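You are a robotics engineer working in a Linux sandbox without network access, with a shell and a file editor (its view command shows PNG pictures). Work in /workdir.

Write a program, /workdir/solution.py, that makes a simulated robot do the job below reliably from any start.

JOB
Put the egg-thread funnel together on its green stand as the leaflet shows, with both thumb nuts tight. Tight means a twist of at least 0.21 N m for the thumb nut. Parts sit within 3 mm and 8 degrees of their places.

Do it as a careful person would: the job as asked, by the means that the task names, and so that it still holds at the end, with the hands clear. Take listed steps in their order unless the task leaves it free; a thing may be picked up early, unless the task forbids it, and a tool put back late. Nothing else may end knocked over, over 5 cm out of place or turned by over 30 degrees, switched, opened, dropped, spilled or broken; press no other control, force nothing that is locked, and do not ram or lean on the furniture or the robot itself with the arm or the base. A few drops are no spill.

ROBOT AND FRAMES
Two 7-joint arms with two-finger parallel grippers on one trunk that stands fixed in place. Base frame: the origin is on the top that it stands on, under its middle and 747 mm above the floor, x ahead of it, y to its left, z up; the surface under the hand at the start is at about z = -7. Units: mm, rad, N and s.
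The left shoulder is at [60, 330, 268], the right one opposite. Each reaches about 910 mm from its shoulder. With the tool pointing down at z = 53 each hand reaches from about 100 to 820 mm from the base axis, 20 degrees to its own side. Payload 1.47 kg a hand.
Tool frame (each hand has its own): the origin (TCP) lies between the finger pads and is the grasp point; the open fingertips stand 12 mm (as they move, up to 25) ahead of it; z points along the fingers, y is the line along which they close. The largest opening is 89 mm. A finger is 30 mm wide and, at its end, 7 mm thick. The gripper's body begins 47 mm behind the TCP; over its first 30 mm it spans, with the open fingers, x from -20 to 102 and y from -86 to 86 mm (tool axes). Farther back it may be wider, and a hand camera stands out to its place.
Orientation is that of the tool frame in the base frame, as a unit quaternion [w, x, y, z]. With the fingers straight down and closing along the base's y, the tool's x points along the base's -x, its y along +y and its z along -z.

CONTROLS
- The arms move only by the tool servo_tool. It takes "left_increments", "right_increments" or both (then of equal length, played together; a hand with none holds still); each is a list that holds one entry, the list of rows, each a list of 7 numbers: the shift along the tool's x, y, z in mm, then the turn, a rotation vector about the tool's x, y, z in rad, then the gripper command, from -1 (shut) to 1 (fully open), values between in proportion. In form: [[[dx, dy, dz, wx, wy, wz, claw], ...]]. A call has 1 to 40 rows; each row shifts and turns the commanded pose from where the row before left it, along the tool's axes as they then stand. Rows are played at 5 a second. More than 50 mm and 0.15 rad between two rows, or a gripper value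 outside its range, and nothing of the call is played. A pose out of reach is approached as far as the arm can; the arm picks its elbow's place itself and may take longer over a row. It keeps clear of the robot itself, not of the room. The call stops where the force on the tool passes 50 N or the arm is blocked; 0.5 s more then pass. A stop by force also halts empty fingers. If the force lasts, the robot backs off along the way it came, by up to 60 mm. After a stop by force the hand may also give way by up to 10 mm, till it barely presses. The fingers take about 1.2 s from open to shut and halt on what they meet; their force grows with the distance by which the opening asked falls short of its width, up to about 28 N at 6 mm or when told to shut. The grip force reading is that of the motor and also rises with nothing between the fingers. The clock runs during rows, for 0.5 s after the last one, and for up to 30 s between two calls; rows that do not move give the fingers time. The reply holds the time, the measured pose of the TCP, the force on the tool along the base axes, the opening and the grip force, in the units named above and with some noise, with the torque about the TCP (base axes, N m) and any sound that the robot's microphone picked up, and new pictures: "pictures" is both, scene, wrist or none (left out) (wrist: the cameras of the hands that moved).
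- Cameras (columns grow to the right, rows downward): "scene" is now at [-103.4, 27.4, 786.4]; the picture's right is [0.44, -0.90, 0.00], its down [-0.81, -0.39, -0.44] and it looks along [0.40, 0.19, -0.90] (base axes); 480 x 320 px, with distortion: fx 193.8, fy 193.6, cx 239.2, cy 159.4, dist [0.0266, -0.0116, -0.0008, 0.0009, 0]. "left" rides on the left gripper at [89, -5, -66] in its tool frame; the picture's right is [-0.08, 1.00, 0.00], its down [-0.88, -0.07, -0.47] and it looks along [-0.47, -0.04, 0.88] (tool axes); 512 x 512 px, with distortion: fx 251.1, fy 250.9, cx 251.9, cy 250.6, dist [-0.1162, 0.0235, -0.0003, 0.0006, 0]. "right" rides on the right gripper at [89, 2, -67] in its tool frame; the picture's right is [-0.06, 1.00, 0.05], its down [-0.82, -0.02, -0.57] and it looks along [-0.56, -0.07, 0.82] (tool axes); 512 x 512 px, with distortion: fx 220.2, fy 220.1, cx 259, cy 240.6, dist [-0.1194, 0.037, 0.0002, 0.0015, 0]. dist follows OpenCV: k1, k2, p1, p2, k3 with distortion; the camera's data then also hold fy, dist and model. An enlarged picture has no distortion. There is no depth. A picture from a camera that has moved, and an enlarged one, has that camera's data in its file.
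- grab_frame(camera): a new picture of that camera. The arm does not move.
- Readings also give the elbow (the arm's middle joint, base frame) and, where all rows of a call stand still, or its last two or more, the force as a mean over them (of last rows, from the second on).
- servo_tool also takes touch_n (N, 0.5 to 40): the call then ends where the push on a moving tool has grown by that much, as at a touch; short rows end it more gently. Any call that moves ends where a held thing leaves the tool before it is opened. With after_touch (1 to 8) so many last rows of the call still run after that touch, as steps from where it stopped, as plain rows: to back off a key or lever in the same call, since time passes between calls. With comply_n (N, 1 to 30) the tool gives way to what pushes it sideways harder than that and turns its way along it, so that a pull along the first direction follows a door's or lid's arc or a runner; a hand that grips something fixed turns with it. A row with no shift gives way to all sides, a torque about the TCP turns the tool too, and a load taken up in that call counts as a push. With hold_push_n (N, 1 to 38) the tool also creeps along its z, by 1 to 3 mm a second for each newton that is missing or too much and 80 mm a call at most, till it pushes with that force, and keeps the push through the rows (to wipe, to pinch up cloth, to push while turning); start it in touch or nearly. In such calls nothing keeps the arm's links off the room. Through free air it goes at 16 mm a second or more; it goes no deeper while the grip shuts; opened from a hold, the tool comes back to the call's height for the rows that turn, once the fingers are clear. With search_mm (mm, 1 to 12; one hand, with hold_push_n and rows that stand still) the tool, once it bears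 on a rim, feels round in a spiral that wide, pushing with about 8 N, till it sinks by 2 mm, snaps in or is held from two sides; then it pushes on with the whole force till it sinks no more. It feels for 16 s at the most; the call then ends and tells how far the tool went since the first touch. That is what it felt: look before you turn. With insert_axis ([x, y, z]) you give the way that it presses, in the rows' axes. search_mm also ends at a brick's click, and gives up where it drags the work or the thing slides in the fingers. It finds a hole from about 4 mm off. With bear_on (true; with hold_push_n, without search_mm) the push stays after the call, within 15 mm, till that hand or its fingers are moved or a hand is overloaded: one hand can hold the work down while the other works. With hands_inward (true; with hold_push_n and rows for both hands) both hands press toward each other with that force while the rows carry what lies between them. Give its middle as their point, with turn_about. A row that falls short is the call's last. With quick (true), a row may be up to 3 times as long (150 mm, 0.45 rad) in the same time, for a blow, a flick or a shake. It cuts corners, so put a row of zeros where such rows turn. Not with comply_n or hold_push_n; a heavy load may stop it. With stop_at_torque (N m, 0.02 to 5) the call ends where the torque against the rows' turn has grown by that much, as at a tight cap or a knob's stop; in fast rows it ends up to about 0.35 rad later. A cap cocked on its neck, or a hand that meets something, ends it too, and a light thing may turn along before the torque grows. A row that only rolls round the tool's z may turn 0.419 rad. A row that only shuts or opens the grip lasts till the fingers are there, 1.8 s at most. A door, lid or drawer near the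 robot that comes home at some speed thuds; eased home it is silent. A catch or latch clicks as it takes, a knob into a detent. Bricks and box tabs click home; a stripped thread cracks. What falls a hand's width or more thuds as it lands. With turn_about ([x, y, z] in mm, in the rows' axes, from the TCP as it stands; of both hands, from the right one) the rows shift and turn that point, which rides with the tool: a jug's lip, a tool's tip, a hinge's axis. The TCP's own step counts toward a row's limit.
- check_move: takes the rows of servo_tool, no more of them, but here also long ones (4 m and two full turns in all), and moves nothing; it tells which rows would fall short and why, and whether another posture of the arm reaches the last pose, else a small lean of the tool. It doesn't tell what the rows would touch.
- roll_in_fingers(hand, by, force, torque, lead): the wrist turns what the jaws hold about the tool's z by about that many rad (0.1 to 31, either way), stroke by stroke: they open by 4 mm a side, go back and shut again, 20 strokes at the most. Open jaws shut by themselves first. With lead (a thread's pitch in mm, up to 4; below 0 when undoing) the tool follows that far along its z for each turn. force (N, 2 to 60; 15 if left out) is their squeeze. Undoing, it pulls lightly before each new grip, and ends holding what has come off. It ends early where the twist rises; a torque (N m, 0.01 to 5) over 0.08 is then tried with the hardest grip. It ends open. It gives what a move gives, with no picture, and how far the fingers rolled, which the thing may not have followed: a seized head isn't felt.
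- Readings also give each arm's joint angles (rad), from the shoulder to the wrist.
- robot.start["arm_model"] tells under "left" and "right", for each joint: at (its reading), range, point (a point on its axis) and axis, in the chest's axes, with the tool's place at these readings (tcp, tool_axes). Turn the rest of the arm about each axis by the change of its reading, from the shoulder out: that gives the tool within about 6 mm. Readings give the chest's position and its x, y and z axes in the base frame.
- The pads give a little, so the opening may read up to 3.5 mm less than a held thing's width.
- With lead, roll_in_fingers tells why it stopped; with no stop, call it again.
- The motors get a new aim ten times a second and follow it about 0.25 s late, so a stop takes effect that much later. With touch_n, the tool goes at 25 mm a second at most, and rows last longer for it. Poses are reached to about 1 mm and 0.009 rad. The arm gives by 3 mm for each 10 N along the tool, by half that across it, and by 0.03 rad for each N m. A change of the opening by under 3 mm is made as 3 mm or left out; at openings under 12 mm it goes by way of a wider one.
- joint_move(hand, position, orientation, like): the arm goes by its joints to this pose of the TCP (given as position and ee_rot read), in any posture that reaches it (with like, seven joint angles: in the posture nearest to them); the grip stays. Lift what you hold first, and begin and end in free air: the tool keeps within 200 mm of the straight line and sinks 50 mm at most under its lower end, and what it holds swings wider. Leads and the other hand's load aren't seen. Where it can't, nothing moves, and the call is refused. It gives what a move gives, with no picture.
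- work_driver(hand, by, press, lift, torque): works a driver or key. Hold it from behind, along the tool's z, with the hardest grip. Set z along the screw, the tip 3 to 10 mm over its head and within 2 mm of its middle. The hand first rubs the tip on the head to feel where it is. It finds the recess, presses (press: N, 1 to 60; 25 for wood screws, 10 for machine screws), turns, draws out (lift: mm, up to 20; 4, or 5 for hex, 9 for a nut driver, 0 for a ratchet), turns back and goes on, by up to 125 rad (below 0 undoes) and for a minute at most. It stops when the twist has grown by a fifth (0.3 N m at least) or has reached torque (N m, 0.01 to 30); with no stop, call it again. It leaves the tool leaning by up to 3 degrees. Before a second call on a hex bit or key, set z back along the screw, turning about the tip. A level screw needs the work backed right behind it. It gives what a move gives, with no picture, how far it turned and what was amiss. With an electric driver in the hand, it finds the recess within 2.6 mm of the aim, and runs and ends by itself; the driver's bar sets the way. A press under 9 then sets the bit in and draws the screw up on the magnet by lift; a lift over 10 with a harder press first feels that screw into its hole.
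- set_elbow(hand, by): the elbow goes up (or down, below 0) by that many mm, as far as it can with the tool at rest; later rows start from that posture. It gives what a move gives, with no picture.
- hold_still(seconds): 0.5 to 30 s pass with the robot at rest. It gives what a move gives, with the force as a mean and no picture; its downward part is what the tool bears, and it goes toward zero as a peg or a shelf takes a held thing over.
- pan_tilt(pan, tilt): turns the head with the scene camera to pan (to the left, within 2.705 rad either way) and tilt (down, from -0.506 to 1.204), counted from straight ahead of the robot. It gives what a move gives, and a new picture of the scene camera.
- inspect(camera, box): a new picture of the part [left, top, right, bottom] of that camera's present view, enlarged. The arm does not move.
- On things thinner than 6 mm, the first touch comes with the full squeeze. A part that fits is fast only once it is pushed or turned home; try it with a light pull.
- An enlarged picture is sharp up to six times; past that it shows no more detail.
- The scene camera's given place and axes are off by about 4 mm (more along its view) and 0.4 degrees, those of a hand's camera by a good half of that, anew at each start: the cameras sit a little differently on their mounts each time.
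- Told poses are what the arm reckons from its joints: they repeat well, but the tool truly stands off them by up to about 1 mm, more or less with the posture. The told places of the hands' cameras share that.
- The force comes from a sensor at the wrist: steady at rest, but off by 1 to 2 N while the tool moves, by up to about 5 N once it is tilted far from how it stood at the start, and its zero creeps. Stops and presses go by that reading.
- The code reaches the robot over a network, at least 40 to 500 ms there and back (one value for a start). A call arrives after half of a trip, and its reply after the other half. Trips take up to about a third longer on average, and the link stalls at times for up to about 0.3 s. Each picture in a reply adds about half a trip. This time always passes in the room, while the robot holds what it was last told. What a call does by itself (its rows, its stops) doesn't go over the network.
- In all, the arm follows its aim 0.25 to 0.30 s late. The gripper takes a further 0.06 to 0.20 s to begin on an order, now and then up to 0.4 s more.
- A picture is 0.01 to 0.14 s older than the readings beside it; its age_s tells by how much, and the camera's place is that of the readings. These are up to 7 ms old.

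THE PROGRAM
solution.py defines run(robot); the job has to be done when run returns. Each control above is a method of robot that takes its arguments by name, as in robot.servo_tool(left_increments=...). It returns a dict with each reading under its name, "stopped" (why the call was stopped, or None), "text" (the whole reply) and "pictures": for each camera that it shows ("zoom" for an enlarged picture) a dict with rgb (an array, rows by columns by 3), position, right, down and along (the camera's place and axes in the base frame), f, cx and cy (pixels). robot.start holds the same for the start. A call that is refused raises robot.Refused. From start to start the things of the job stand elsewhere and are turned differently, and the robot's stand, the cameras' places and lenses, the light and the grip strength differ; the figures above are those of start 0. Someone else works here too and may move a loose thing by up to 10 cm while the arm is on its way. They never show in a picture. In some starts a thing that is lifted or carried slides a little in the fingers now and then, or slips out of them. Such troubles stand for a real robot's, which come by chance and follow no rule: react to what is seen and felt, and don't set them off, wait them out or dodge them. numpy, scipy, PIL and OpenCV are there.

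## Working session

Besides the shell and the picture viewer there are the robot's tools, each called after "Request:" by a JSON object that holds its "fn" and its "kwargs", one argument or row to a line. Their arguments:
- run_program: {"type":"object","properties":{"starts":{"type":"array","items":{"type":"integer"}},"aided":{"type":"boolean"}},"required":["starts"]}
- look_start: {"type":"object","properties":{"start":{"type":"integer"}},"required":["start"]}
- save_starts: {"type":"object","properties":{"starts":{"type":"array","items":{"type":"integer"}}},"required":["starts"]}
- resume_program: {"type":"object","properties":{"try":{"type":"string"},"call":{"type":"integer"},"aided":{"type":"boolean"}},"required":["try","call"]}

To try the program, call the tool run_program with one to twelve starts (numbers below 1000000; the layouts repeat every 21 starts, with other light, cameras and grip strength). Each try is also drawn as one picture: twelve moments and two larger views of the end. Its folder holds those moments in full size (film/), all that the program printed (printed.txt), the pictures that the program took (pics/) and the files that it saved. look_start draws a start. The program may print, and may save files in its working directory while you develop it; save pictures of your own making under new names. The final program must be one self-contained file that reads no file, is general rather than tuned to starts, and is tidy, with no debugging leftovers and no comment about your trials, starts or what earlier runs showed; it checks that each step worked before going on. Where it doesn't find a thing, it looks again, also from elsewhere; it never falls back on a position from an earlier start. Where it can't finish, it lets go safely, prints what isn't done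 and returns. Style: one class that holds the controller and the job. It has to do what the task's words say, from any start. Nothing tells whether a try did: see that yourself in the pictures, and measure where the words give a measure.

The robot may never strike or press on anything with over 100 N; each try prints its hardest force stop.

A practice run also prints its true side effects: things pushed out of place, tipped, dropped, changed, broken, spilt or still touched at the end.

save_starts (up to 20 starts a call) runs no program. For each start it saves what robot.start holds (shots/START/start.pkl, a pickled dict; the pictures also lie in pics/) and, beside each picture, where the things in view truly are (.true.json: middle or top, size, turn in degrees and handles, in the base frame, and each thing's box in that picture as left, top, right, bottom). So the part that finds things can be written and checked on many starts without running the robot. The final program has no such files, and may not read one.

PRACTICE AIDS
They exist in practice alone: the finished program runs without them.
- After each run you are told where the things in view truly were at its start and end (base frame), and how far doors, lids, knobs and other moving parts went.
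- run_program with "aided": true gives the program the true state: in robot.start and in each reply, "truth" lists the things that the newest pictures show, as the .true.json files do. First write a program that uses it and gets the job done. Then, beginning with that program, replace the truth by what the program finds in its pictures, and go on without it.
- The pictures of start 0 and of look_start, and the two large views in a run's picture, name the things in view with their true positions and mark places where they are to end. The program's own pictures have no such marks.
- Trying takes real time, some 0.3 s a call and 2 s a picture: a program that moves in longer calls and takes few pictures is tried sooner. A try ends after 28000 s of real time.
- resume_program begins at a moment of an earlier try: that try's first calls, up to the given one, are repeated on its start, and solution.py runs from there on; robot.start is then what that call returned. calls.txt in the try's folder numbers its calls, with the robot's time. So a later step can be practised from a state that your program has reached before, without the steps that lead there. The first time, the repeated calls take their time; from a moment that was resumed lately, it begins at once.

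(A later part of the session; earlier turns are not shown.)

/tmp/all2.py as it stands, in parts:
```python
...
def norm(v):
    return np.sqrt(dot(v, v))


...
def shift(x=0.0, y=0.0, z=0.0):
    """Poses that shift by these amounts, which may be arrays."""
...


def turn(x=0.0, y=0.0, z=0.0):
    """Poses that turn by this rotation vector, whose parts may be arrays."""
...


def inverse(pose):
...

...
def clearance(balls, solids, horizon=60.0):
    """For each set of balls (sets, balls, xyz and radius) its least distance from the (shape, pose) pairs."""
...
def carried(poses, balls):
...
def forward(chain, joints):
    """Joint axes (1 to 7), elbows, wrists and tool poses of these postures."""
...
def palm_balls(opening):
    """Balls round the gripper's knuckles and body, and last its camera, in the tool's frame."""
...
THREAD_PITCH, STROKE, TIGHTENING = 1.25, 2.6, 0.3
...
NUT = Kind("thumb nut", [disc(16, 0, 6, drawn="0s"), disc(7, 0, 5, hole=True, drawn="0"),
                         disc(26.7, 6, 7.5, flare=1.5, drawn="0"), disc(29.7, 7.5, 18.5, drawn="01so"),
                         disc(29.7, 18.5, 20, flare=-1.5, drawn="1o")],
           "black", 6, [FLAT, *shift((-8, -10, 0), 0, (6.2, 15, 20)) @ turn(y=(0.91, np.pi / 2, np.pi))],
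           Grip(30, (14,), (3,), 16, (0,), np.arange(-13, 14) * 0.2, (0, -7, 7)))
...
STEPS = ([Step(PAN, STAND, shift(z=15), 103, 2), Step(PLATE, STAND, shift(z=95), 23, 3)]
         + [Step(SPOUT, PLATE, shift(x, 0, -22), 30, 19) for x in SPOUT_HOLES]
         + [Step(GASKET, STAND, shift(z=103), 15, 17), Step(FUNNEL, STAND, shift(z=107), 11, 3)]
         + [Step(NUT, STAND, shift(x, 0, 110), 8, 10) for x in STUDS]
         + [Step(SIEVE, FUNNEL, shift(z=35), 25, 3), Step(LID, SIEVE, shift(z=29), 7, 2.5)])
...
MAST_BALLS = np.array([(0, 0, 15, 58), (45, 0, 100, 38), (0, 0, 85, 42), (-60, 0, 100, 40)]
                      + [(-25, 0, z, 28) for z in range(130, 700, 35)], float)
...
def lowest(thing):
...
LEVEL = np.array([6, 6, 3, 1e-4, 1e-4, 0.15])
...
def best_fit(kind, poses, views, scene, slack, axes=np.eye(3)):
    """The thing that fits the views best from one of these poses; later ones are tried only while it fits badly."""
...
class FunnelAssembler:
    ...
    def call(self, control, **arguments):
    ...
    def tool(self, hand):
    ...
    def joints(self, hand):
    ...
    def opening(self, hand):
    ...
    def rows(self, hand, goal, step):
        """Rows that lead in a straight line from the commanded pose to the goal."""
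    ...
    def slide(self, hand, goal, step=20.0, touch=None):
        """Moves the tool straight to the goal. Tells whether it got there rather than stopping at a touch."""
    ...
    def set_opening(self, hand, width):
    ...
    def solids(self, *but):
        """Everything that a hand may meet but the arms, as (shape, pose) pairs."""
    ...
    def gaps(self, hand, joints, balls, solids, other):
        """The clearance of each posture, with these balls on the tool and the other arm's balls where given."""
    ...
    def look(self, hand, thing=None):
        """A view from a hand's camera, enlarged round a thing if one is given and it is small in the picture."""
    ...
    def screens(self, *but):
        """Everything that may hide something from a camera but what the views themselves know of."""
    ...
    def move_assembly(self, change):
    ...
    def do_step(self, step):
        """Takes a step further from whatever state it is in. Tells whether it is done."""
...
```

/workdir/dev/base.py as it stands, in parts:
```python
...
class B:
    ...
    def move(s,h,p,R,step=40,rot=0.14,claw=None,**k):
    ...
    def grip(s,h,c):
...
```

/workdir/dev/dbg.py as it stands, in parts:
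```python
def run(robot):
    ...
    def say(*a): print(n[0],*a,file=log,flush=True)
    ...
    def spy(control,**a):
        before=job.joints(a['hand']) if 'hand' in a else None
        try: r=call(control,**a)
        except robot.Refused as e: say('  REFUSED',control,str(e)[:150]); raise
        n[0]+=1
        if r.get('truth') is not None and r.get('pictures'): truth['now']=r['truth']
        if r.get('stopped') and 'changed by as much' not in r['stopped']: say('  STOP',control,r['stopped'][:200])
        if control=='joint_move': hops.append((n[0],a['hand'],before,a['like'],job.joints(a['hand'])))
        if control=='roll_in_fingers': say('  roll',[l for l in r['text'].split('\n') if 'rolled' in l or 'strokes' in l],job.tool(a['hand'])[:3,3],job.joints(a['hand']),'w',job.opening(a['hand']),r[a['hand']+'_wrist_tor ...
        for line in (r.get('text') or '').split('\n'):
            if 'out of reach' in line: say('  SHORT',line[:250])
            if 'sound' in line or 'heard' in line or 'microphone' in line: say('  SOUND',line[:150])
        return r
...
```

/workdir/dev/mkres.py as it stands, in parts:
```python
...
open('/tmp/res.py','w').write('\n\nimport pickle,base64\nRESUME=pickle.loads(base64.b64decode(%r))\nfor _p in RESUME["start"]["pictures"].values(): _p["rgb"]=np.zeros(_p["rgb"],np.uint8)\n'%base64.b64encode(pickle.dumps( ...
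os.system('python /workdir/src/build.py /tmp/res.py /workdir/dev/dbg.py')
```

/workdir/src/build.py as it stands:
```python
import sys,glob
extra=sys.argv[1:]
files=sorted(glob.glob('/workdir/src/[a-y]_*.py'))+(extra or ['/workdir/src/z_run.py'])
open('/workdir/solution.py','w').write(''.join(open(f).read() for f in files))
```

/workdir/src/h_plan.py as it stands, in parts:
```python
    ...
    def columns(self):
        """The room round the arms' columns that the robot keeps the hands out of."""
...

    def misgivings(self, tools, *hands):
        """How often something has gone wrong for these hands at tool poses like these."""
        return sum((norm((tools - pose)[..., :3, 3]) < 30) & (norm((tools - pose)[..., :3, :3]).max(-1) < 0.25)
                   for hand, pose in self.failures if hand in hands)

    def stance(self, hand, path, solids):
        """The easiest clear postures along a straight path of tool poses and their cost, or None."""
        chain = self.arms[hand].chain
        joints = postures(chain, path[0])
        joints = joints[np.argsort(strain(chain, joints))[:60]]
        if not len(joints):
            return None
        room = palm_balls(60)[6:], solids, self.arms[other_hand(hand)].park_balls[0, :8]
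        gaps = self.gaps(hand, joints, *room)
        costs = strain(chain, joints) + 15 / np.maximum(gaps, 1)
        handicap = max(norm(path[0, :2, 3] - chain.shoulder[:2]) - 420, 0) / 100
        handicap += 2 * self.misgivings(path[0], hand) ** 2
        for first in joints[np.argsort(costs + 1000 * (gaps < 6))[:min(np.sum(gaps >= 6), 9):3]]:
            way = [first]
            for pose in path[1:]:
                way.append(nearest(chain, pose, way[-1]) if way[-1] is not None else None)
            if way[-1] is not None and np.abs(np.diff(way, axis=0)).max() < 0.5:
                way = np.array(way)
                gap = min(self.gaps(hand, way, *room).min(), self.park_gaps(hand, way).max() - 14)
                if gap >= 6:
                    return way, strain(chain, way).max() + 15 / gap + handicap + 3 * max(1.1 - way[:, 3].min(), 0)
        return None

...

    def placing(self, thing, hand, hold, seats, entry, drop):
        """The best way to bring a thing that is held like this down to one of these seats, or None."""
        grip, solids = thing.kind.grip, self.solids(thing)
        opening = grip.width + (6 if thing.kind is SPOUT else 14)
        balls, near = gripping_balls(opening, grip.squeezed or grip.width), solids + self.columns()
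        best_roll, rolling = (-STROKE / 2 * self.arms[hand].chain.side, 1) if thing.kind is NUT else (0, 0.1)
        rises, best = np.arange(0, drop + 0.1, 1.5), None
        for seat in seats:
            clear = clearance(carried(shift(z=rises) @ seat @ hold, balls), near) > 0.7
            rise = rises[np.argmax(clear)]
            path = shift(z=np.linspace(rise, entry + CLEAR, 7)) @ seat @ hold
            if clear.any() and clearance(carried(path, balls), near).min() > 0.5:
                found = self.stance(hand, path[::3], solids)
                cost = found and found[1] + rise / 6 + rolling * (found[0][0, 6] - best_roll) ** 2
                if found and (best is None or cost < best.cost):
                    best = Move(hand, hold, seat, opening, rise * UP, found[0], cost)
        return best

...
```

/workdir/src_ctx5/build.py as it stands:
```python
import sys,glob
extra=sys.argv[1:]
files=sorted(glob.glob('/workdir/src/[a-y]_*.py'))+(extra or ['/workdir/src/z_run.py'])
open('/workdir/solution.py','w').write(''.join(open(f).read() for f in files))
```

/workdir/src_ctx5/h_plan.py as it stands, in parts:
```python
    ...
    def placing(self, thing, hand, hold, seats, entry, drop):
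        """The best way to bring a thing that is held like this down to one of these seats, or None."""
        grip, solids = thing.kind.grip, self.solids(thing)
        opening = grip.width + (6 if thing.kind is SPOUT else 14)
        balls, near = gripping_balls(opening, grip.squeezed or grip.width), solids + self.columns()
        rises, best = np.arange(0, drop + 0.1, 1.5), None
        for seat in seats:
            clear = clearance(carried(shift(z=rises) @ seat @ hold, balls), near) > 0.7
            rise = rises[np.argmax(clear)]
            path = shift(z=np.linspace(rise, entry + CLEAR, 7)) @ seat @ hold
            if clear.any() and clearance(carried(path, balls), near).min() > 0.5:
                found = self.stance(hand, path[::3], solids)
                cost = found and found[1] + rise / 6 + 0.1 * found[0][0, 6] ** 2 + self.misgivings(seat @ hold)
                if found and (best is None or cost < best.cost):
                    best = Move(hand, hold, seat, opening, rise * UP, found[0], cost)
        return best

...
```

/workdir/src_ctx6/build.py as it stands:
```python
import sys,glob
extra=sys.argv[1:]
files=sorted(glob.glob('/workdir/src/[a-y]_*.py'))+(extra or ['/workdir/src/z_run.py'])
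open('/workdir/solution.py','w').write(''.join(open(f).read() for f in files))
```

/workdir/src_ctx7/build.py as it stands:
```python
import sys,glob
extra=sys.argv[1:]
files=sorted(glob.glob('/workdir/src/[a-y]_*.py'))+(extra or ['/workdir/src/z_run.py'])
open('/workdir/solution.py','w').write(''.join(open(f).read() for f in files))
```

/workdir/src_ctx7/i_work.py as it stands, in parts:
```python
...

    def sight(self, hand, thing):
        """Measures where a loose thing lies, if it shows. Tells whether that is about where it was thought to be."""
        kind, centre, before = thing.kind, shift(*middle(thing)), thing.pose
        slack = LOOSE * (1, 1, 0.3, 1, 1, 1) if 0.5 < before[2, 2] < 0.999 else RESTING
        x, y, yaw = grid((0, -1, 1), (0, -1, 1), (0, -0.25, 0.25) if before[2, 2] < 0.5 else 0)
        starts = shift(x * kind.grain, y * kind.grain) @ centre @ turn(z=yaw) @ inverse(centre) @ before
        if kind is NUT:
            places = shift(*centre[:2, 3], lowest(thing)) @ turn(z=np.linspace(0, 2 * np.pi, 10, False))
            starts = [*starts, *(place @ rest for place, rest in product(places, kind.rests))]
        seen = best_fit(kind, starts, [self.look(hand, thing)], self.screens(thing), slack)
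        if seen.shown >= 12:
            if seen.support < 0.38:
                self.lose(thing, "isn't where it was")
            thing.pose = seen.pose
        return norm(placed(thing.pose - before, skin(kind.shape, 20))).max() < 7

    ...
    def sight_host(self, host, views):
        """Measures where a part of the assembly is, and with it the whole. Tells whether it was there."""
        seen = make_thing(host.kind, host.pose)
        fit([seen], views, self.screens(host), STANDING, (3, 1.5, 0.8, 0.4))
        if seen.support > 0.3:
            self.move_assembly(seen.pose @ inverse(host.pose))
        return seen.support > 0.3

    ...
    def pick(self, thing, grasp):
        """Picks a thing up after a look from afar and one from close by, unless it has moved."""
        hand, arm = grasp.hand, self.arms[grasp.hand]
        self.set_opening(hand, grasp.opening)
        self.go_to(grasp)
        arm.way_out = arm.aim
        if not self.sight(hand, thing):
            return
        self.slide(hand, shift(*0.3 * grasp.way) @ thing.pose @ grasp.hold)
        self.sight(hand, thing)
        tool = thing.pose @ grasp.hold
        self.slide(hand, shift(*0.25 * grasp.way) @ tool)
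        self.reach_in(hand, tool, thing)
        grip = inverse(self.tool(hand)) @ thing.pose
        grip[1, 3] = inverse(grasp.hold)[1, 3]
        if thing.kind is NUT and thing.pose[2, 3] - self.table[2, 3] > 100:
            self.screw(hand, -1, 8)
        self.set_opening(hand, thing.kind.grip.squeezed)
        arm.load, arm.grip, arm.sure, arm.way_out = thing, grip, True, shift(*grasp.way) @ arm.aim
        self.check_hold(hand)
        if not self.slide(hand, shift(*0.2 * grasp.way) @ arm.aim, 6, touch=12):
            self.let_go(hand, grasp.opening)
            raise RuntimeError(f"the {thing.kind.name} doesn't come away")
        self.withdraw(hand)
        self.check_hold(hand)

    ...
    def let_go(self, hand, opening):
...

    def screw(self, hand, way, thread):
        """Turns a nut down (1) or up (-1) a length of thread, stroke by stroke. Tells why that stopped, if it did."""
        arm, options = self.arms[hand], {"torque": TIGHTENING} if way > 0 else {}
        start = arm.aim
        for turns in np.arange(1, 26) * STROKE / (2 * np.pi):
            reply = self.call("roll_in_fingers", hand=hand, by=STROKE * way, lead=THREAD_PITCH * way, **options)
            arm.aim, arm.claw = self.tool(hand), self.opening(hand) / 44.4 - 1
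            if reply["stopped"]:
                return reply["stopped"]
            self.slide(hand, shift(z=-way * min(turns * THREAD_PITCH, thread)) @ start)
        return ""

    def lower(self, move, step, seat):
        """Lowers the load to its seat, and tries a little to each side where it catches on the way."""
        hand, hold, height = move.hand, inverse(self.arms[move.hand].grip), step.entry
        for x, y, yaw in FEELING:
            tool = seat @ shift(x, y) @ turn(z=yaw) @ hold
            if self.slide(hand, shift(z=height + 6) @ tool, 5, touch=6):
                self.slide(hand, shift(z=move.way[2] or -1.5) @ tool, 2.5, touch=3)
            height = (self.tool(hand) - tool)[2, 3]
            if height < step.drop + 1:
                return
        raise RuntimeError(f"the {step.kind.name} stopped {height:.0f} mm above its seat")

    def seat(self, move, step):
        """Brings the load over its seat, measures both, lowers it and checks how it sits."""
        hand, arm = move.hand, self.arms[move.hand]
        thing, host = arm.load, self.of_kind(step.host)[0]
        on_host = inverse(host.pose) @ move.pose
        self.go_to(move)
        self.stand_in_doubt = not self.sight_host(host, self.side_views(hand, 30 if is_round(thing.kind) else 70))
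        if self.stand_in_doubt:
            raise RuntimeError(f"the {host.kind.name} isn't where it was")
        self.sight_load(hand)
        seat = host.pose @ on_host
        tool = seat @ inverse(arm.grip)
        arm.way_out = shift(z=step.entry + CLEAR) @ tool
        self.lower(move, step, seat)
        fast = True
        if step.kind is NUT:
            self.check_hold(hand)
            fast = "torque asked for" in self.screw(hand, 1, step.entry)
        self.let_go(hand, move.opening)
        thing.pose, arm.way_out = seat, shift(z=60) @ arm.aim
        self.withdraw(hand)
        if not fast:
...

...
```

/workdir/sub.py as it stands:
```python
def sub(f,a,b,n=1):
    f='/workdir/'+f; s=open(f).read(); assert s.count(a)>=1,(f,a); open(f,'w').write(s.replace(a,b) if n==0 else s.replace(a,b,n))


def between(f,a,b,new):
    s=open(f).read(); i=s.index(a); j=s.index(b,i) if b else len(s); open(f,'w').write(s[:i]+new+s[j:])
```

```bash
cd /workdir && export OMP_NUM_THREADS=1 OPENBLAS_NUM_THREADS=1 && python - <<'E'
from sub import sub, between
between('src/h_plan.py','    def misgivings','    def stance','''    def misgivings(self, tools, *hands):
        """How often something has gone wrong for these hands at these tool poses; with another turn it counts less."""
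        return sum((norm((tools - pose)[..., :3, 3]) < 30)
                   * np.where(norm((tools - pose)[..., :3, :3]).max(-1) < 0.25, 1, 0.3)
                   for hand, pose in self.failures if hand in hands)

''')
sub('src/h_plan.py','''    def placing(self''','''    def stroke(self, hand, joints, way=1):
        """How far an arm can roll its hand from a posture, to turn a nut down (1) or up (-1)."""
        chain, angles, palm = self.arms[hand].chain, np.linspace(0, STROKE, 27), palm_balls(46)
        rolled = joints + np.outer(way * chain.side * angles[1:], np.eye(7)[6])
        free = self.gaps(hand, rolled, palm, self.solids(), MAST_BALLS) > 6
        free &= clearance(carried(forward(chain, rolled)[3], palm), self.columns()) > 4
        free &= np.abs(rolled[:, 6]) < chain.limits[6, 1] - 0.4
        return angles[np.cumprod(free).sum()]

    def placing(self''')
sub('src/h_plan.py','''        best_roll, rolling = (-STROKE / 2 * self.arms[hand].chain.side, 1) if thing.kind is NUT else (0, 0.1)
''','')
sub('src/h_plan.py','''                cost = found and found[1] + rise / 6 + rolling * (found[0][0, 6] - best_roll) ** 2
''','''                cost = found and found[1] + rise / 6 + 0.1 * found[0][0, 6] ** 2
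                if found and entry and thing.kind is NUT:
                    cost += 3 * (STROKE - self.stroke(hand, found[0][0]))
''')
between('src/i_work.py','    def screw','    def lower','''    def screw(self, hand, way, thread):
        """Turns a nut down (1) or up (-1) its thread, stroke by stroke. Tells whether it got tight near the end."""
        arm, options = self.arms[hand], {"torque": TIGHTENING} if way > 0 else {}
        start, stroke, travel = arm.aim, self.stroke(hand, self.joints(hand), way), 0
        while travel < thread + 3 + 2 * way and stroke > 0.3:
            reply = self.call("roll_in_fingers", hand=hand, by=stroke * way, lead=THREAD_PITCH * way, **options)
            arm.aim, arm.claw = self.tool(hand), self.opening(hand) / 44.4 - 1
            travel += abs(reply["fingers rolled"]) / (2 * np.pi) * THREAD_PITCH
            if "twist" in (reply["stopped"] or ""):
                return "torque asked for" in reply["stopped"] and travel > thread / 2
            stroke *= 0.7 if reply["stopped"] else 1
            self.set_opening(hand, NUT.grip.width + 14)
            self.slide(hand, shift(z=-way * min(travel, thread)) @ start)
        return False

''')
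sub('src/i_work.py','''            fast = "torque asked for" in self.screw(hand, 1, step.entry)
        self.let_go(hand, move.opening)
        thing.pose, arm.way_out = seat, shift(z=60) @ arm.aim
''','''            fast = self.screw(hand, 1, step.entry)
        self.let_go(hand, move.opening)
        thing.pose, arm.way_out = seat if fast else thing.pose, shift(z=60) @ arm.aim
''')
sub('src/i_work.py','''        if kind is NUT:
            places = shift(*centre[:2, 3], lowest(thing)) @ turn(z=np.linspace(0, 2 * np.pi, 10, False))
            starts = [*starts, *(place @ rest for place, rest in product(places, kind.rests))]
        seen = best_fit(kind, starts, [self.look(hand, thing)], self.screens(thing), slack)
''','''        scene = [self.look(hand, thing)], self.screens(thing)
        seen = best_fit(kind, starts, *scene, LEVEL if self.on_stud(thing) else slack)
        if kind is NUT and seen.support < 0.5 and not self.on_stud(thing):
            places = shift(*centre[:2, 3], lowest(thing)) @ turn(z=np.linspace(0, 2 * np.pi, 10, False))
            tumbled = best_fit(kind, [place @ rest for place, rest in product(places, kind.rests)], *scene, slack)
            seen = tumbled if tumbled.support > seen.support + 0.1 else seen
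''')
sub('src/i_work.py','''    def sight(self, hand, thing):''','''    def on_stud(self, thing):
        return thing.kind is NUT and thing.pose[2, 2] > 0.95 and thing.pose[2, 3] - self.table[2, 3] > 100

    def sight(self, hand, thing):''')
sub('src/i_work.py','if thing.kind is NUT and thing.pose[2, 3] - self.table[2, 3] > 100:\n            self.screw','if self.on_stud(thing):\n            self.screw')
sub('src/i_work.py','''        if seen.support > 0.3:
            self.move_assembly(seen.pose @ inverse(host.pose))
        return seen.support > 0.3''','''        there = seen.support > 0.27
        if there:
            self.move_assembly(seen.pose @ inverse(host.pose))
        return there''')
sub('dev/dbg.py',"say('  roll',[l for l in r['text'].split('\\n') if 'rolled' in l or 'strokes' in l],","say('  roll [',a['by'],r.get('fingers rolled'),r.get('strokes'),']',")
E
grep -h "STOP roll" runs/*/log.txt | cut -d' ' -f4- | sort | uniq -c; sed -n 338,340p runs/034_start14/calls.txt; python dev/mkres.py 034_start14 338
```

```text
      2 STOP roll_in_fingers it has come off its thread and is still held
      2 STOP roll_in_fingers the arm has no room for the strokes
      1 STOP roll_in_fingers the arm was blocked (arm near the robot's body); the commanded pose is now the measured one
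      4 STOP roll_in_fingers the grip shut on nothing
     20 STOP roll_in_fingers the twist at the wrist rose to the torque asked for
      4 STOP roll_in_fingers the wrist has no room to roll
338 544.1 s servo_tool
339 546.6 s joint_move
340 548.6 s joint_move
(338, 'do_step')
```

```bash
cd /workdir && export OMP_NUM_THREADS=1 OPENBLAS_NUM_THREADS=1 && python - <<'E'
from sub import sub, between
sub('src/i_work.py','''            if "twist" in (reply["stopped"] or ""):
                return "torque asked for" in reply["stopped"] and travel > thread / 2
            stroke *= 0.7 if reply["stopped"] else 1
            self.set_opening(hand, NUT.grip.width + 14)
''','''            if reply["stopped"]:
                if "no room" not in reply["stopped"]:
                    return "torque asked for" in reply["stopped"] and travel > thread / 2
                self.set_opening(hand, NUT.grip.width + 14)
                stroke *= 0.7
''')
E
python dev/mkres.py 034_start14 338
```

```text
(338, 'do_step')
```

Request:
{"fn": "resume_program", "kwargs": {
  "try": "034_start14",
  "call": 338,
  "aided": true
}}

```text
start 14: the program ran to its end; ended at 1773 s after 288 calls; force stops 0; side effects: none; picture: runs/035_start14/film.png
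truly, at the start (base frame, mm): drip pan middle [306.0, 98.0, 10.0], turned -80.0 degrees; spout plate middle [-7.0, 643.0, 19.0], turned 79.0 degrees; gasket middle [98.0, 598.0, 17.0], turned 70.0 degrees; copper funnel middle [291.0, 597.0, 27.0], turned 111.0 degrees; brass spout middle [330.0, -113.0, 3.0], turned 135.0 degrees; brass spout middle [175.0, -44.0, 3.0], turned -179.0 degrees; brass spout middle [319.0, 328.0, 3.0], turned 67.0 degrees; brass spout middle [521.0, -12.0, 3.0], turned -121.0 degrees; brass spout middle [401.0, 17.0, 3.0], turned -80.0 degrees; yolk sieve middle [168.0, -187.0, 15.0], turned -40.0 degrees; funnel lid middle [419.0, 152.0, 13.0], turned -90.0 degrees; thumb nut middle [375.0, -39.0, 7.0], turned 81.0 degrees; thumb nut middle [87.0, 196.0, 7.0], turned 25.0 degrees; leaflet middle [550.0, 374.0, 130.0], turned -77.0 degrees; spout rack middle [222.0, 39.0, 15.0], turned -76.0 degrees; funnel stand middle [204.0, 309.0, 56.0], turned -72.0 degrees
truly, at the end (base frame, mm): drip pan middle [203.0, 310.0, 24.0], turned -72.0 degrees; spout plate middle [203.0, 309.0, 96.0], turned 108.0 degrees; gasket middle [204.0, 309.0, 102.0], turned -72.0 degrees; copper funnel middle [203.0, 309.0, 134.0], turned -72.0 degrees; yolk sieve middle [168.0, -187.0, 15.0], turned -40.0 degrees; funnel lid middle [419.0, 152.0, 13.0], turned -90.0 degrees; thumb nut middle [170.0, 410.0, 119.0], turned 30.0 degrees; thumb nut middle [311.0, 61.0, 7.0], turned -166.0 degrees; funnel stand middle [204.0, 309.0, 56.0], turned -72.0 degrees; plate rest middle [55.0, 615.0, 6.0], turned -107.0 degrees; leaflet middle [550.0, 374.0, 130.0], turned -77.0 degrees; spout rack middle [222.0, 39.0, 15.0], turned -76.0 degrees
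Trying again: 1.0022522522522523 is not a number from -1 to 1.
Trying again: the thumb nut isn't in the fingers.
Trying again: 1.0022522522522523 is not a number from -1 to 1.
Trying again: the thumb nut isn't in the fingers.
Trying again: the thumb nut isn't in the fingers.
Trying again: the left hand was stopped: stopped in row 5 (left hand): the held thing left the tool; the commanded pose is now the measured one.
Trying again: the thumb nut isn't in the fingers.
Trying again: the left hand fell short.
Trying again: the left arm refuses its way.
Trying again: the left arm refuses its way.
Trying again: the left arm refuses its way.
Not done: thumb nut, thumb nut, sieve, lid
calls 615 clock 1770.4
```

```bash
cd /workdir && cut -c1-190 runs/035_start14/log.txt | grep -v do_step | head -70
```

```text
338 seat thumb nut p-0 ^0 t 544
344   fit sight_host stand sup 0.72 moved [ 0.4 -1.1 -0. ] [-0.  -0.  -0.5] err [ 0.  -1.1  0. ] tilt 0.0/0
345   fit sight_load thumb nut sup 0.75 moved [ 1.2 -0.8  1.8] [-2.4  0.5 -0. ] err [ 0.5 -0.7 -0.4] tilt 2.6/0
347   lower left 9.2 False [0.1, 0.7, -3.1] [0.02, -0.08, 0.02]
348   roll [ 1.9000000000000001 0.035 2 ] [171.2 408.7 136.6] [ 0.1 -1.8 -0.6  3.1 -0.7  1.8  1.3] w 88.9 [0.03, -0.04, 0.02]
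348   REFUSED servo_tool 1.0022522522522523 is not a number from -1 to 1
349   ERROR the thumb nut isn't in the fingers
350 find_again thumb nut t 620
363   fit find_again thumb nut sup 0.60 moved [0.2 1.2 1.8] [ 0.  -1.3 -0. ] err [ 0.4  0.3 -0.1] tilt 2.0/0
363   adopt [('1.28', [171.0, 410.0, 124.0], True)] ['err [ 0.4  0.3 -0.1] tilt 2.0/0']
363 pick thumb nut [171.4 410.3 123.9] left p-22 c1.8 w46 t 649
367   fit sight thumb nut sup 0.69 moved [1.3 1.  2.6] [-0.   0.  -1.3] err [1.7 1.2 2.5] tilt 2.0/0
369   fit sight thumb nut sup 0.69 moved [ 0.1  0.1 -0.4] [0.  0.  4.7] err [1.8 1.3 2.1] tilt 2.0/0
372   STOP roll_in_fingers it has come off its thread and is still held
372   roll [ -2.3000000000000003 -1.92 2 ] [177.1 420.  158.1] [-1.4 -0.9  0.4  2.9  0.4  1.6  1.9] w 29.3 [-0.03, -0.11, 0.06]
375 lay_down left t 689
379 let_go w 29.3 f 27.5 z 2.2 t 710
381 pick thumb nut [ 86.9 196.    7. ] right p-0 c2.1 w46 t 714
390   fit sight thumb nut sup 0.65 moved [-0.6 -0.1  0.1] [-0.  0.  0.] err [-0.7 -0.1  0. ] tilt 0.0/0
392   fit sight thumb nut sup 0.66 moved [ 0.1 -0.2  0.1] [0. 0. 0.] err [-0.6 -0.3  0.2] tilt 0.0/0
397 lay_down right t 756
402 let_go w 29.7 f 27.9 z 0.9 t 781
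404 pick thumb nut [310.3  61.7   7. ] left p0 c7.6 w46 t 784
410   fit sight thumb nut sup 0.60 moved [-0.5 -0.7  0.2] [0. 0. 0.] err [-0.2  0.   0.2] tilt 0.0/0
412   fit sight thumb nut sup 0.65 moved [0.1 0.3 0.2] [-0.  0.  0.] err [-0.2  0.3  0.4] tilt 0.0/0
417 seat thumb nut p0 ^0 t 810
423   fit sight_host stand sup 0.74 moved [-0.6  0.2 -0. ] [-0.  -0.   0.2] err [-0.6 -0.9  0. ] tilt 0.0/0
424   fit sight_load thumb nut sup 0.75 moved [ 0.1 -0.7 -1.3] [-1.1  0.7 -0. ] err [ 0.1 -0.   0.3] tilt 1.5/0
426   lower left 9.4 False [0.1, 0.3, 0.4] [0.02, 0.03, 0.02]
427   roll [ 1.5 0.733 4 ] [170.6 409.8 141.6] [ 0.2 -1.8 -0.7  3.1 -0.7  1.8  1.3] w 88.9 [0.02, 0.0, 0.02]
427   REFUSED servo_tool 1.0022522522522523 is not a number from -1 to 1
428   ERROR the thumb nut isn't in the fingers
429 find_again thumb nut t 898
443   fit find_again thumb nut sup 0.59 moved [1.4 0.8 0.6] [ 0.8  1.9 -0. ] err [ 0.8  0.3 -0.2] tilt 1.0/0
443   adopt [('1.25', [172.0, 410.0, 124.0], True)] ['err [ 0.8  0.3 -0.2] tilt 1.0/0']
443 pick thumb nut [171.8 410.3 123.8] left p-23 c3.2 w46 t 927
449   fit sight thumb nut sup 0.69 moved [-0.9  1.   2.6] [ 0.  -0.  -0.3] err [-0.1  1.3  2.4] tilt 1.0/0
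451   fit sight thumb nut sup 0.72 moved [ 0.4  0.3 -0.7] [ 0.  -0.  -2.4] err [0.3 1.6 1.7] tilt 1.0/0
454   STOP roll_in_fingers the grip shut on nothing
454   roll [ -1.9000000000000001 -0.908 2 ] [169.5 428.3 158.9] [-1.1 -0.9  0.1  2.9  0.2  1.5  0.3] w 0.0 [-0.03, -0.06, 0.04]
456   ERROR the thumb nut isn't in the fingers
457 find_again thumb nut t 994
471   fit find_again thumb nut sup 0.58 moved [-0.9 -0.1  2.3] [-0.8 -0.5  0. ] err [ 0.4 -0.5  1.1] tilt 1.2/0
471   adopt [('1.23', [170.0, 410.0, 125.0], True)] ['err [ 0.4 -0.5  1.1] tilt 1.2/0']
471 pick thumb nut [170.4 409.5 125.1] left p24 c4.9 w46 t 1022
475   fit sight thumb nut sup 0.67 moved [-0.3 -0.2  0.9] [-0.   0.  -0.4] err [ 0.  -0.7  2. ] tilt 1.2/0
477   fit sight thumb nut sup 0.68 moved [-0.1  0.   0.3] [-0.  -0.  -0.1] err [-0.  -0.7  2.2] tilt 1.2/0
480   STOP roll_in_fingers it has come off its thread and is still held
480   roll [ -2.6 -2.601 2 ] [176.4 424.6 156.2] [-1.4 -0.9  0.4  2.9  0.4  1.5 -0.3] w 29.9 [-0.04, -0.04, 0.04]
483 lay_down left t 1066
487 let_go w 29.9 f 28.0 z 2.0 t 1092
489 pick thumb nut [-178.7  614.4    7. ] left p0 c0.3 w46 t 1095
495   fit sight thumb nut sup 0.60 moved [ 1.9 -1.6  0.1] [-0.  0.  0.] err [ 0.2 -0.2  0.1] tilt 0.0/0
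497   fit sight thumb nut sup 0.62 moved [-0.3 -0.   0.2] [-0. -0.  0.] err [-0.1 -0.2  0.3] tilt 0.0/0
502   STOP servo_tool stopped in row 5 (left hand): the held thing left the tool; the commanded pose is now the measured one
502   ERROR the left hand was stopped: stopped in row 5 (left hand): the held thing left the tool; the commanded pose is now the measured one
503   ERROR the thumb nut isn't in the fingers
503 find_again thumb nut t 1137
511   fit find_again thumb nut sup 0.59 moved [ 0.8 -2.1 -0.9] [-25.5 -48.4  53. ] err [0.9 0.2 1.7] tilt 1.2/0
511   adopt [('1.26', [-176.0, 613.0, 9.0], True)] ['err [0.9 0.2 1.7] tilt 1.2/0']
511 pick thumb nut [-176.   613.4    7. ] left p0 c1.1 w46 t 1151
515   fit sight thumb nut sup 0.56 moved [ 0.4  0.  -0.1] [ 0.  -0.  -0.1] err [ 1.4  0.4 -0.1] tilt 0.0/0
517   fit sight thumb nut sup 0.61 moved [-0.3 -0.3  0.1] [-0.  -0.  -0.1] err [ 1.1  0.1 -0. ] tilt 0.0/0
522 seat thumb nut p-0 ^0 t 1188
530   fit sight_host stand sup 0.73 moved [-0.1  0.2  0. ] [-0.  -0.   0.2] err [-0.7 -0.7  0. ] tilt 0.0/0
531   fit sight_load thumb nut sup 0.76 moved [ 0.5 -0.7 -0.3] [-1.2  1.8 -0. ] err [ 0.1 -0.6 -0.1] tilt 2.0/0
533   lower left 8.8 False [-0.7, -0.3, 0.2] [0.01, -0.05, 0.02]
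534   roll [ 1.1 1.1 2 ] [169.5 409.1 150.5] [-0.6 -1.6 -0.1  3.2 -0.1  1.5  0.6] w 44.4 [-0.01, -0.05, 0.01]
536   roll [ 1.1 1.1 2 ] [170.4 409.2 150.5] [-0.2 -1.6 -0.4  3.1 -0.4  1.6 -0.6] w 44.4 [-0.03, -0.04, 0.01]
538   roll [ 1.1 1.1 2 ] [169.6 409.2 148.4] [-0.5 -1.6 -0.1  3.2 -0.1  1.5  0.1] w 44.4 [0.01, -0.06, 0.02]
```

```bash
cd /workdir && cut -c1-150 runs/035_start14/log.txt | grep -v do_step | tail -n +71 | head -50; sed -n '345,350p;533,545p' runs/035_start14/calls.txt
```

```text
540   roll [ 1.1 1.1 2 ] [169.5 409.7 150.7] [-0.6 -1.6 -0.1  3.1 -0.1  1.5  0.1] w 44.4 [0.01, -0.05, 0.02]
542   roll [ 1.1 1.1 2 ] [169.7 409.6 149.5] [-0.5 -1.6 -0.1  3.2 -0.1  1.5  0.1] w 44.4 [-0.03, -0.04, 0.02]
544   roll [ 1.1 1.1 2 ] [169.5 410.  149.3] [-0.7 -1.6  0.1  3.2  0.1  1.5  0.6] w 44.4 [0.0, -0.07, 0.02]
546   roll [ 1.1 1.1 2 ] [169.5 409.7 149.9] [-0.6 -1.6 -0.1  3.1 -0.1  1.5  0.1] w 44.0 [-0.01, -0.03, 0.02]
548   roll [ 1.1 1.1 2 ] [169.3 409.5 150. ] [-0.6 -1.6 -0.1  3.2 -0.1  1.5  0.1] w 44.0 [0.01, -0.01, 0.02]
550   roll [ 1.1 1.1 2 ] [169.6 409.5 149. ] [-0.6 -1.6 -0.1  3.2 -0.1  1.5  0.1] w 44.0 [0.02, -0.02, 0.03]
552   roll [ 1.1 1.1 2 ] [169.5 409.3 148.4] [-0.6 -1.6 -0.1  3.2 -0.1  1.5  0.1] w 44.0 [-0.02, -0.06, 0.02]
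554   roll [ 1.1 1.1 2 ] [169.8 410.1 148.2] [-0.5 -1.6 -0.2  3.2 -0.1  1.5  0.2] w 44.4 [-0.04, -0.04, 0.03]
556   roll [ 1.1 1.1 2 ] [169.8 409.9 148.9] [-0.5 -1.6 -0.1  3.2 -0.1  1.5  0.2] w 44.4 [-0.03, -0.08, 0.03]
558   roll [ 1.1 1.1 2 ] [169.9 409.4 147. ] [-0.5 -1.6 -0.1  3.2 -0.1  1.5  0.2] w 44.4 [-0.01, -0.06, 0.03]
560   roll [ 1.1 1.1 2 ] [169.8 409.8 148. ] [-0.5 -1.6 -0.1  3.2 -0.1  1.5  0.1] w 44.9 [0.01, -0.06, 0.03]
562   roll [ 1.1 1.1 2 ] [169.9 410.  147.1] [-0.5 -1.6 -0.2  3.2 -0.2  1.5  0.2] w 44.4 [0.0, -0.07, 0.03]
564   roll [ 1.1 1.1 2 ] [169.6 409.5 146.5] [-0.4 -1.6 -0.3  3.2 -0.3  1.6  1. ] w 44.4 [-0.07, -0.04, 0.02]
566   roll [ 1.1 1.1 2 ] [169.4 409.6 146.8] [-0.4 -1.6 -0.3  3.2 -0.3  1.6  1. ] w 43.6 [-0.03, -0.07, 0.02]
567   SHORT left hand out of reach, approached as far as the arm can: row 4 (row 4: the arm would meet the robot's body; short by 0.0 mm and 0.14 rad)
568   STOP roll_in_fingers the wrist has no room to roll
568   roll [ 1.1 0.0 0 ] [169.7 409.7 147.3] [-0.3 -1.6 -0.4  3.1 -0.4  1.6  0.7] w 29.9 [-0.02, -0.07, 0.03]
571   roll [ 0.77 0.768 2 ] [169.4 409.5 146.4] [-0.4 -1.6 -0.2  3.2 -0.2  1.5  1.1] w 44.0 [-0.02, -0.04, 0.03]
572   SHORT left hand out of reach, approached as far as the arm can: row 5 (row 5: the arm would meet the robot's body; short by 0.0 mm and 0.14 rad)
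573   STOP roll_in_fingers the wrist has no room to roll
573   roll [ 0.77 0.0 0 ] [169.8 409.8 146.4] [-0.3 -1.6 -0.3  3.1 -0.3  1.6  0.7] w 29.3 [-0.05, -0.11, 0.03]
576   roll [ 0.5389999999999999 0.541 1 ] [169.6 409.4 147. ] [-0.5 -1.6 -0.2  3.2 -0.2  1.5  0.6] w 44.0 [-0.06, -0.06, 0.02]
578   roll [ 0.5389999999999999 0.541 1 ] [169.6 409.2 146.8] [-0.4 -1.6 -0.2  3.2 -0.2  1.5  0.6] w 44.0 [-0.01, -0.03, 0.01]
580   roll [ 0.5389999999999999 0.541 1 ] [169.7 409.6 146.4] [-0.4 -1.6 -0.2  3.2 -0.2  1.5  0.6] w 44.0 [-0.04, -0.05, 0.02]
582   roll [ 0.5389999999999999 0.541 1 ] [169.6 409.6 146.7] [-0.4 -1.6 -0.2  3.2 -0.2  1.6  0.7] w 44.0 [-0.06, -0.05, 0.01]
584   roll [ 0.5389999999999999 0.541 1 ] [169.2 408.9 146.9] [-0.4 -1.6 -0.2  3.2 -0.2  1.6  0.6] w 44.4 [-0.01, -0.06, 0.02]
586   roll [ 0.5389999999999999 0.541 1 ] [170.3 410.1 145.5] [-0.4 -1.6 -0.3  3.2 -0.3  1.5  0.7] w 44.4 [-0.04, -0.07, 0.02]
588   roll [ 0.5389999999999999 0.541 1 ] [169.6 409.  146.1] [-0.5 -1.6 -0.2  3.2 -0.2  1.5  0.6] w 44.4 [-0.04, -0.03, 0.02]
590   roll [ 0.5389999999999999 0.541 1 ] [170.2 409.5 145.6] [-0.4 -1.6 -0.2  3.2 -0.2  1.5  0.6] w 44.4 [-0.05, -0.09, 0.02]
592   roll [ 0.5389999999999999 0.541 1 ] [169.8 409.2 146. ] [-0.4 -1.6 -0.3  3.2 -0.3  1.6  0.7] w 44.4 [-0.05, -0.06, 0.02]
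594   roll [ 0.5389999999999999 0.541 1 ] [169.  410.2 145.9] [-0.4 -1.6 -0.3  3.2 -0.3  1.6  0.7] w 44.4 [-0.02, -0.04, 0.02]
596   roll [ 0.5389999999999999 0.541 1 ] [169.7 409.9 145.8] [-0.4 -1.6 -0.3  3.2 -0.3  1.5  0.7] w 44.4 [-0.02, -0.07, 0.01]
598   roll [ 0.5389999999999999 0.541 1 ] [169.6 410.8 145.8] [-0.4 -1.6 -0.3  3.2 -0.3  1.6  0.7] w 44.4 [-0.02, -0.07, 0.01]
600   roll [ 0.5389999999999999 0.541 1 ] [169.9 410.  145.4] [-0.4 -1.6 -0.2  3.2 -0.2  1.5  0.6] w 43.6 [0.0, -0.06, 0.01]
602   roll [ 0.5389999999999999 0.541 1 ] [170.2 410.  145.4] [-0.4 -1.6 -0.3  3.2 -0.3  1.5  0.7] w 43.6 [-0.03, -0.06, 0.02]
604   roll [ 0.5389999999999999 0.541 1 ] [169.9 409.9 145.2] [-0.4 -1.6 -0.3  3.2 -0.3  1.6  0.7] w 43.6 [-0.04, -0.08, 0.01]
605   SHORT left hand out of reach, approached as far as the arm can: row 2 (row 2: the arm would meet the robot's body; short by 0.0 mm and 0.052 rad
606   roll [ 0.5389999999999999 0.541 1 ] [169.9 409.4 144.7] [-0.4 -1.6 -0.3  3.2 -0.3  1.6  0.7] w 44.4 [-0.05, -0.09, 0.02]
607   SHORT left hand out of reach, approached as far as the arm can: row 2 (row 2: the arm would meet the robot's body; short by 0.0 mm and 0.105 rad
608   STOP roll_in_fingers the wrist has no room to roll
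608   roll [ 0.5389999999999999 0.0 0 ] [169.8 409.3 145.7] [-0.3 -1.6 -0.3  3.2 -0.3  1.6  0.6] w 29.7 [-0.03, -0.07, 0.03]
610   SHORT left hand out of reach, approached as far as the arm can: row 1 (row 1: the arm would meet the robot's body; short by 0.0 mm and 0.105 rad
611   STOP roll_in_fingers the wrist has no room to roll
611   roll [ 0.3772999999999999 0.0 0 ] [169.8 409.3 145.7] [-0.3 -1.6 -0.3  3.2 -0.3  1.6  0.6] w 29.7 [-0.02, -0.05, 0.01]
613   SHORT left hand out of reach, approached as far as the arm can: row 1 (row 1: the arm would meet the robot's body; short by 0.0 mm and 0.105 rad
613 let_go w 44.4 f 0.1 z 112.5 t 1768
615   SHORT left hand out of reach, approached as far as the arm can: row 1 (row 1: the arm would meet the robot's body; short by 15.0 mm and 0.0 rad)
615   ERROR the left hand fell short
615 leave left t 1770
615   REFUSED joint_move it found no way there; nothing moved
345 553.0 s inspect
346 555.1 s servo_tool
347 556.8 s servo_tool
348 617.2 s roll_in_fingers
349 619.2 s servo_tool
350 620.5 s servo_tool
533 1203.9 s servo_tool
534 1223.6 s roll_in_fingers
535 1225.1 s servo_tool
536 1233.4 s roll_in_fingers
537 1236.0 s servo_tool
538 1251.1 s roll_in_fingers
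539 1252.1 s servo_tool
540 1266.9 s roll_in_fingers
541 1267.8 s servo_tool
542 1282.6 s roll_in_fingers
543 1283.6 s servo_tool
544 1304.5 s roll_in_fingers
545 1306.2 s servo_tool
```

```bash
cd /workdir && export OMP_NUM_THREADS=1 OPENBLAS_NUM_THREADS=1 && grep -n "seat thumb" runs/034_start1/log.txt && cat > dev/x_screw.py <<'E'
def screw(hand,way,thread):
    arm=job.arms[hand]; start=arm.aim; stroke=2.6; travel=0
    def rd(tag,r=None): say(tag,'travel %.2f'%travel,job.tool(hand)[:3,3],'q7 %.2f'%job.joints(hand)[6],job.readings[hand+'_ft_force'],job.readings[hand+'_wrist_torque'],job.opening(hand),job.readings[hand+'_finger_force'],job.readings['clock'],r and r['stopped'])
    for k in range(22):
        job.set_opening(hand,0); rd('shut')
        travel+=stroke/2/np.pi*1.25
        goal=shift(z=-min(travel,thread))@start@turn(z=stroke)
        r=job.call('servo_tool',**{hand+'_increments':[job.rows(hand,goal,20)]},stop_at_torque=0.1); rd('roll',r)
        arm.aim=job.tool(hand) if r['stopped'] else goal
        if r['stopped']:
            say(r['text'])
            for i in range(12):
                r=job.call('servo_tool',**{hand+'_increments':[[[0,0,0,0,0,0.04,-1]]]}); rd('more',r); arm.aim=arm.aim@turn(z=0.04)
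                if abs(job.readings[hand+'_wrist_torque'][2])>0.45: break
            job.set_opening(hand,40); rd('open')
            job.slide(hand,shift(z=-min(travel,thread))@start); job.set_opening(hand,0); rd('shut')
            for i in range(8):
                r=job.call('servo_tool',**{hand+'_increments':[[[0,0,0,0,0,0.03,-1]]]}); rd('again',r); arm.aim=arm.aim@turn(z=0.03)
                if abs(job.readings[hand+'_wrist_torque'][2])>0.45: break
            return True
        job.set_opening(hand,40)
        job.slide(hand,shift(z=-min(travel,thread))@start)
    return False
job.screw=screw
job.do_step(STEPS[0])
E
python - <<'E'
import re
print([l for l in open('/workdir/runs/034_start1/log.txt') if 'do_step thumb' in l])
E
grep -n "roll_in" runs/034_start1/calls.txt | head -1
```

```text
130:415 seat thumb nut p0 ^0 t 631
152:459   fit check_seat thumb nut sup 0.62 moved [-0.6 -1.3  1.1] [-0.2  0.2 -0. ] err [ 0.  -0.7  1.4] tilt 0.3/0
158:470 seat thumb nut p0 ^0 t 859
180:513   fit check_seat thumb nut sup 0.64 moved [ 0.1 -0.5  0.9] [-0.3 -0.  -0. ] err [-0.4 -0.8  1.4] tilt 0.3/0
['381 do_step thumb nut t 563\n', '394 do_step thumb nut t 588\n', '415 do_step thumb nut t 631\n', '459 do_step thumb nut t 843\n', '470 do_step thumb nut t 859\n']
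427:427 652.3 s roll_in_fingers
```

```bash
cd /workdir && python dev/mkres.py 034_start1 415 dev/x_screw.py && sed -n 415p runs/034_start1/calls.txt
```

```text
(415, 'do_step')
415 631.0 s servo_tool
```

Request:
{"fn": "resume_program", "kwargs": {
  "try": "034_start1",
  "call": 415,
  "aided": true
}}

```text
start 1: the program ran to its end; ended at 850 s after 89 calls; force stops 0; side effects: none; picture: runs/036_start1/film.png
truly, at the start (base frame, mm): drip pan middle [277.0, -186.0, 9.0], turned -91.0 degrees; spout plate middle [207.0, 446.0, 18.0], turned 91.0 degrees; gasket middle [318.0, 419.0, 16.0], turned 98.0 degrees; copper funnel middle [473.0, 347.0, 26.0], turned -82.0 degrees; brass spout middle [376.0, 142.0, 1.0], turned -24.0 degrees; brass spout middle [448.0, -43.0, 1.0], turned 125.0 degrees; brass spout middle [421.0, 135.0, 1.0], turned -20.0 degrees; brass spout middle [438.0, -293.0, 1.0], turned -135.0 degrees; brass spout middle [171.0, -200.0, 21.0], turned 96.0 degrees; yolk sieve middle [351.0, -98.0, 14.0], turned -89.0 degrees; funnel lid middle [348.0, -252.0, 12.0], turned -103.0 degrees; thumb nut middle [252.0, -298.0, 6.0], turned -120.0 degrees; thumb nut middle [180.0, -331.0, 6.0], turned -28.0 degrees; funnel stand middle [266.0, 102.0, 55.0], turned -98.0 degrees; leaflet middle [614.0, -40.0, 128.0], turned -103.0 degrees; plate rest middle [271.0, 426.0, 5.0], turned -96.0 degrees
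truly, at the end (base frame, mm): drip pan middle [266.0, 102.0, 23.0], turned 82.0 degrees; spout plate middle [266.0, 102.0, 95.0], turned -98.0 degrees; gasket middle [265.0, 102.0, 101.0], turned -98.0 degrees; copper funnel middle [266.0, 102.0, 133.0], turned 82.0 degrees; brass spout middle [269.0, 125.0, 89.0], turned -38.0 degrees; brass spout middle [272.0, 147.0, 89.0], turned 167.0 degrees; yolk sieve middle [351.0, -98.0, 14.0], turned -89.0 degrees; funnel lid middle [348.0, -252.0, 12.0], turned -103.0 degrees; thumb nut middle [251.0, -3.0, 116.0], turned 178.0 degrees; thumb nut middle [460.0, 274.0, 6.0], turned 40.0 degrees; funnel stand middle [266.0, 102.0, 55.0], turned -98.0 degrees; spout rack middle [141.0, -179.0, 14.0], turned -95.0 degrees; leaflet middle [614.0, -40.0, 128.0], turned -103.0 degrees
calls 504 clock 849.9
```

```bash
cd /workdir && cut -c1-230 runs/036_start1/log.txt | grep -v "shut travel" | grep -v "^left\|^right\|^chest\|^head"
```

```text
415 do_step thumb nut t 628
415 seat thumb nut p0 ^0 t 628
423   fit sight_host stand sup 0.63 moved [-0.2  0.5  0.1] [ 0. -0.  0.] err [-0.7  0.5  0.7] tilt 0.0/0
424   fit sight_load thumb nut sup 0.74 moved [-1.   0.5 -0.7] [ 1.   0.3 -0. ] err [0.  0.5 0.4] tilt 1.0/0
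426   lower left 8.2 False [-0.4, -0.3, -0.2] [0.02, -0.06, 0.0]
428 roll travel 0.52 [251.1  -2.5 149.3] q7 -2.46 [-2.4, -2.7, -2.2] [-0.04, -0.05, 0.04] 29.2 28.7 648.8 None
432 roll travel 1.03 [251.2  -2.3 149.5] q7 -2.46 [-3.2, -2.1, 0.2] [0.0, -0.02, 0.03] 29.2 27.7 661.6 None
436 roll travel 1.55 [251.2  -2.3 149.4] q7 -2.46 [-3.6, -1.2, 0.8] [-0.03, -0.02, 0.03] 28.8 28.1 673.1 None
440 roll travel 2.07 [251.5  -2.4 149.2] q7 -2.46 [-0.8, 1.1, 2.8] [-0.01, -0.07, 0.05] 28.8 28.0 686.1 None
444 roll travel 2.59 [251.5  -2.5 147.5] q7 -2.46 [0.7, -1.0, -2.5] [-0.06, -0.07, -0.01] 29.2 27.8 700.4 None
448 roll travel 3.10 [251.4  -2.6 147.9] q7 -2.46 [0.1, 0.2, 0.1] [0.01, 0.0, 0.0] 29.2 28.7 713.3 None
452 roll travel 3.62 [250.9  -2.5 147.5] q7 -2.46 [1.1, -1.0, 0.1] [-0.15, 0.14, -0.01] 29.2 28.3 726.3 None
456 roll travel 4.14 [250.5  -2.5 147.6] q7 -2.47 [-4.4, 2.7, 6.1] [0.06, 0.14, 0.04] 29.2 27.4 741.2 None
460 roll travel 4.66 [251.   -2.5 146. ] q7 -2.48 [-2.3, 1.7, 1.4] [0.05, 0.05, 0.01] 29.2 27.9 753.8 None
464 roll travel 5.17 [250.8  -2.5 145.9] q7 -2.48 [-2.4, 2.4, 2.1] [-0.01, 0.13, 0.01] 29.2 28.2 766.0 None
468 roll travel 5.69 [251.   -2.3 145.7] q7 -2.48 [-3.0, 3.0, 3.6] [0.01, 0.03, 0.03] 29.2 27.7 779.6 None
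472 roll travel 6.21 [250.8  -2.4 144.6] q7 -2.49 [-4.2, 0.3, 1.7] [0.13, 0.08, 0.04] 29.2 28.0 792.6 None
476 roll travel 6.72 [251.3  -2.6 143.9] q7 -2.49 [0.5, -0.8, 0.5] [0.03, -0.01, -0.03] 29.2 28.0 804.9 None
480 roll travel 7.24 [251.2  -2.4 144. ] q7 -2.49 [-1.1, 1.2, -0.8] [-0.03, -0.01, 0.01] 29.2 27.3 820.2 None
484   STOP servo_tool stopped in row 9 (left hand): the torque grew by the amount asked; the commanded pose is now the measured one
484 roll travel 7.76 [251.2  -2.8 144. ] q7 -0.98 [0.0, 0.6, 0.6] [0.03, -0.01, -0.07] 29.2 27.4 831.2 stopped in row 9 (left hand): the torque grew by the amount asked; the commanded pose is now the measured one
484 clock: 831.2
stopped in row 9 (left hand): the torque grew by the amount asked; the commanded pose is now the measured one
485 more travel 7.76 [251.2  -2.8 144. ] q7 -1.01 [-0.3, 0.4, 0.6] [0.0, -0.04, 0.12] 29.2 27.5 832.0 None
486 more travel 7.76 [251.2  -2.8 144. ] q7 -1.05 [0.1, -0.3, 0.4] [-0.1, 0.02, 0.14] 29.2 27.4 832.8 None
487 more travel 7.76 [251.2  -2.7 144. ] q7 -1.09 [0.0, -0.8, 0.4] [-0.05, 0.03, 0.15] 29.2 27.7 833.7 None
488 more travel 7.76 [251.2  -2.7 144. ] q7 -1.13 [-0.8, 0.1, 0.2] [-0.13, -0.11, 0.19] 29.2 28.2 834.5 None
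489 more travel 7.76 [251.2  -2.7 144. ] q7 -1.17 [-0.5, -0.7, 0.3] [-0.01, 0.03, 0.13] 29.2 27.6 835.3 None
490 more travel 7.76 [251.3  -2.7 144. ] q7 -1.21 [-0.4, -0.3, 0.5] [-0.06, -0.01, 0.24] 29.2 27.7 836.0 None
491 more travel 7.76 [251.3  -2.7 144. ] q7 -1.25 [-0.7, 0.8, 1.3] [0.09, -0.01, 0.24] 29.2 28.1 836.8 None
492 more travel 7.76 [251.2  -2.8 144. ] q7 -1.28 [-1.1, 1.8, 1.4] [-0.25, -0.13, 0.33] 29.2 28.1 837.6 None
493 more travel 7.76 [251.2  -2.8 144. ] q7 -1.32 [0.4, -0.5, 0.6] [0.27, 0.17, 0.32] 29.2 27.9 838.4 None
494 more travel 7.76 [251.4  -2.7 144. ] q7 -1.36 [-1.7, 2.2, 2.9] [0.05, 0.0, 0.39] 29.2 28.1 839.4 None
495 more travel 7.76 [251.5  -2.7 144. ] q7 -1.40 [-0.6, 0.6, 1.7] [0.27, 0.16, 0.37] 29.2 27.7 840.1 None
496 more travel 7.76 [251.5  -2.7 144. ] q7 -1.44 [-0.1, -1.0, 0.3] [0.31, 0.12, 0.37] 29.6 27.7 841.0 None
497 open travel 7.76 [251.5  -2.7 144. ] q7 -1.45 [-0.3, 0.1, 0.2] [0.01, -0.03, 0.01] 40.0 0.1 842.1 None
500 again travel 7.76 [251.3  -2.9 142.1] q7 0.06 [-0.5, -0.7, 0.5] [0.11, -0.11, 0.51] 29.6 27.8 847.3 None
500 let_go w 29.6 f 27.8 z 109.6 t 847
503   fit sight_host stand sup 0.63 moved [ 0.2  0.1 -0.1] [ 0. -0.  0.] err [-0.5  0.7  0.6] tilt 0.0/0
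504   fit check_seat thumb nut sup 0.64 moved [ 0.2 -1.2  0.2] [-0.4  0.1 -0. ] err [ 0.3 -0.6  0.8] tilt 0.4/0
```

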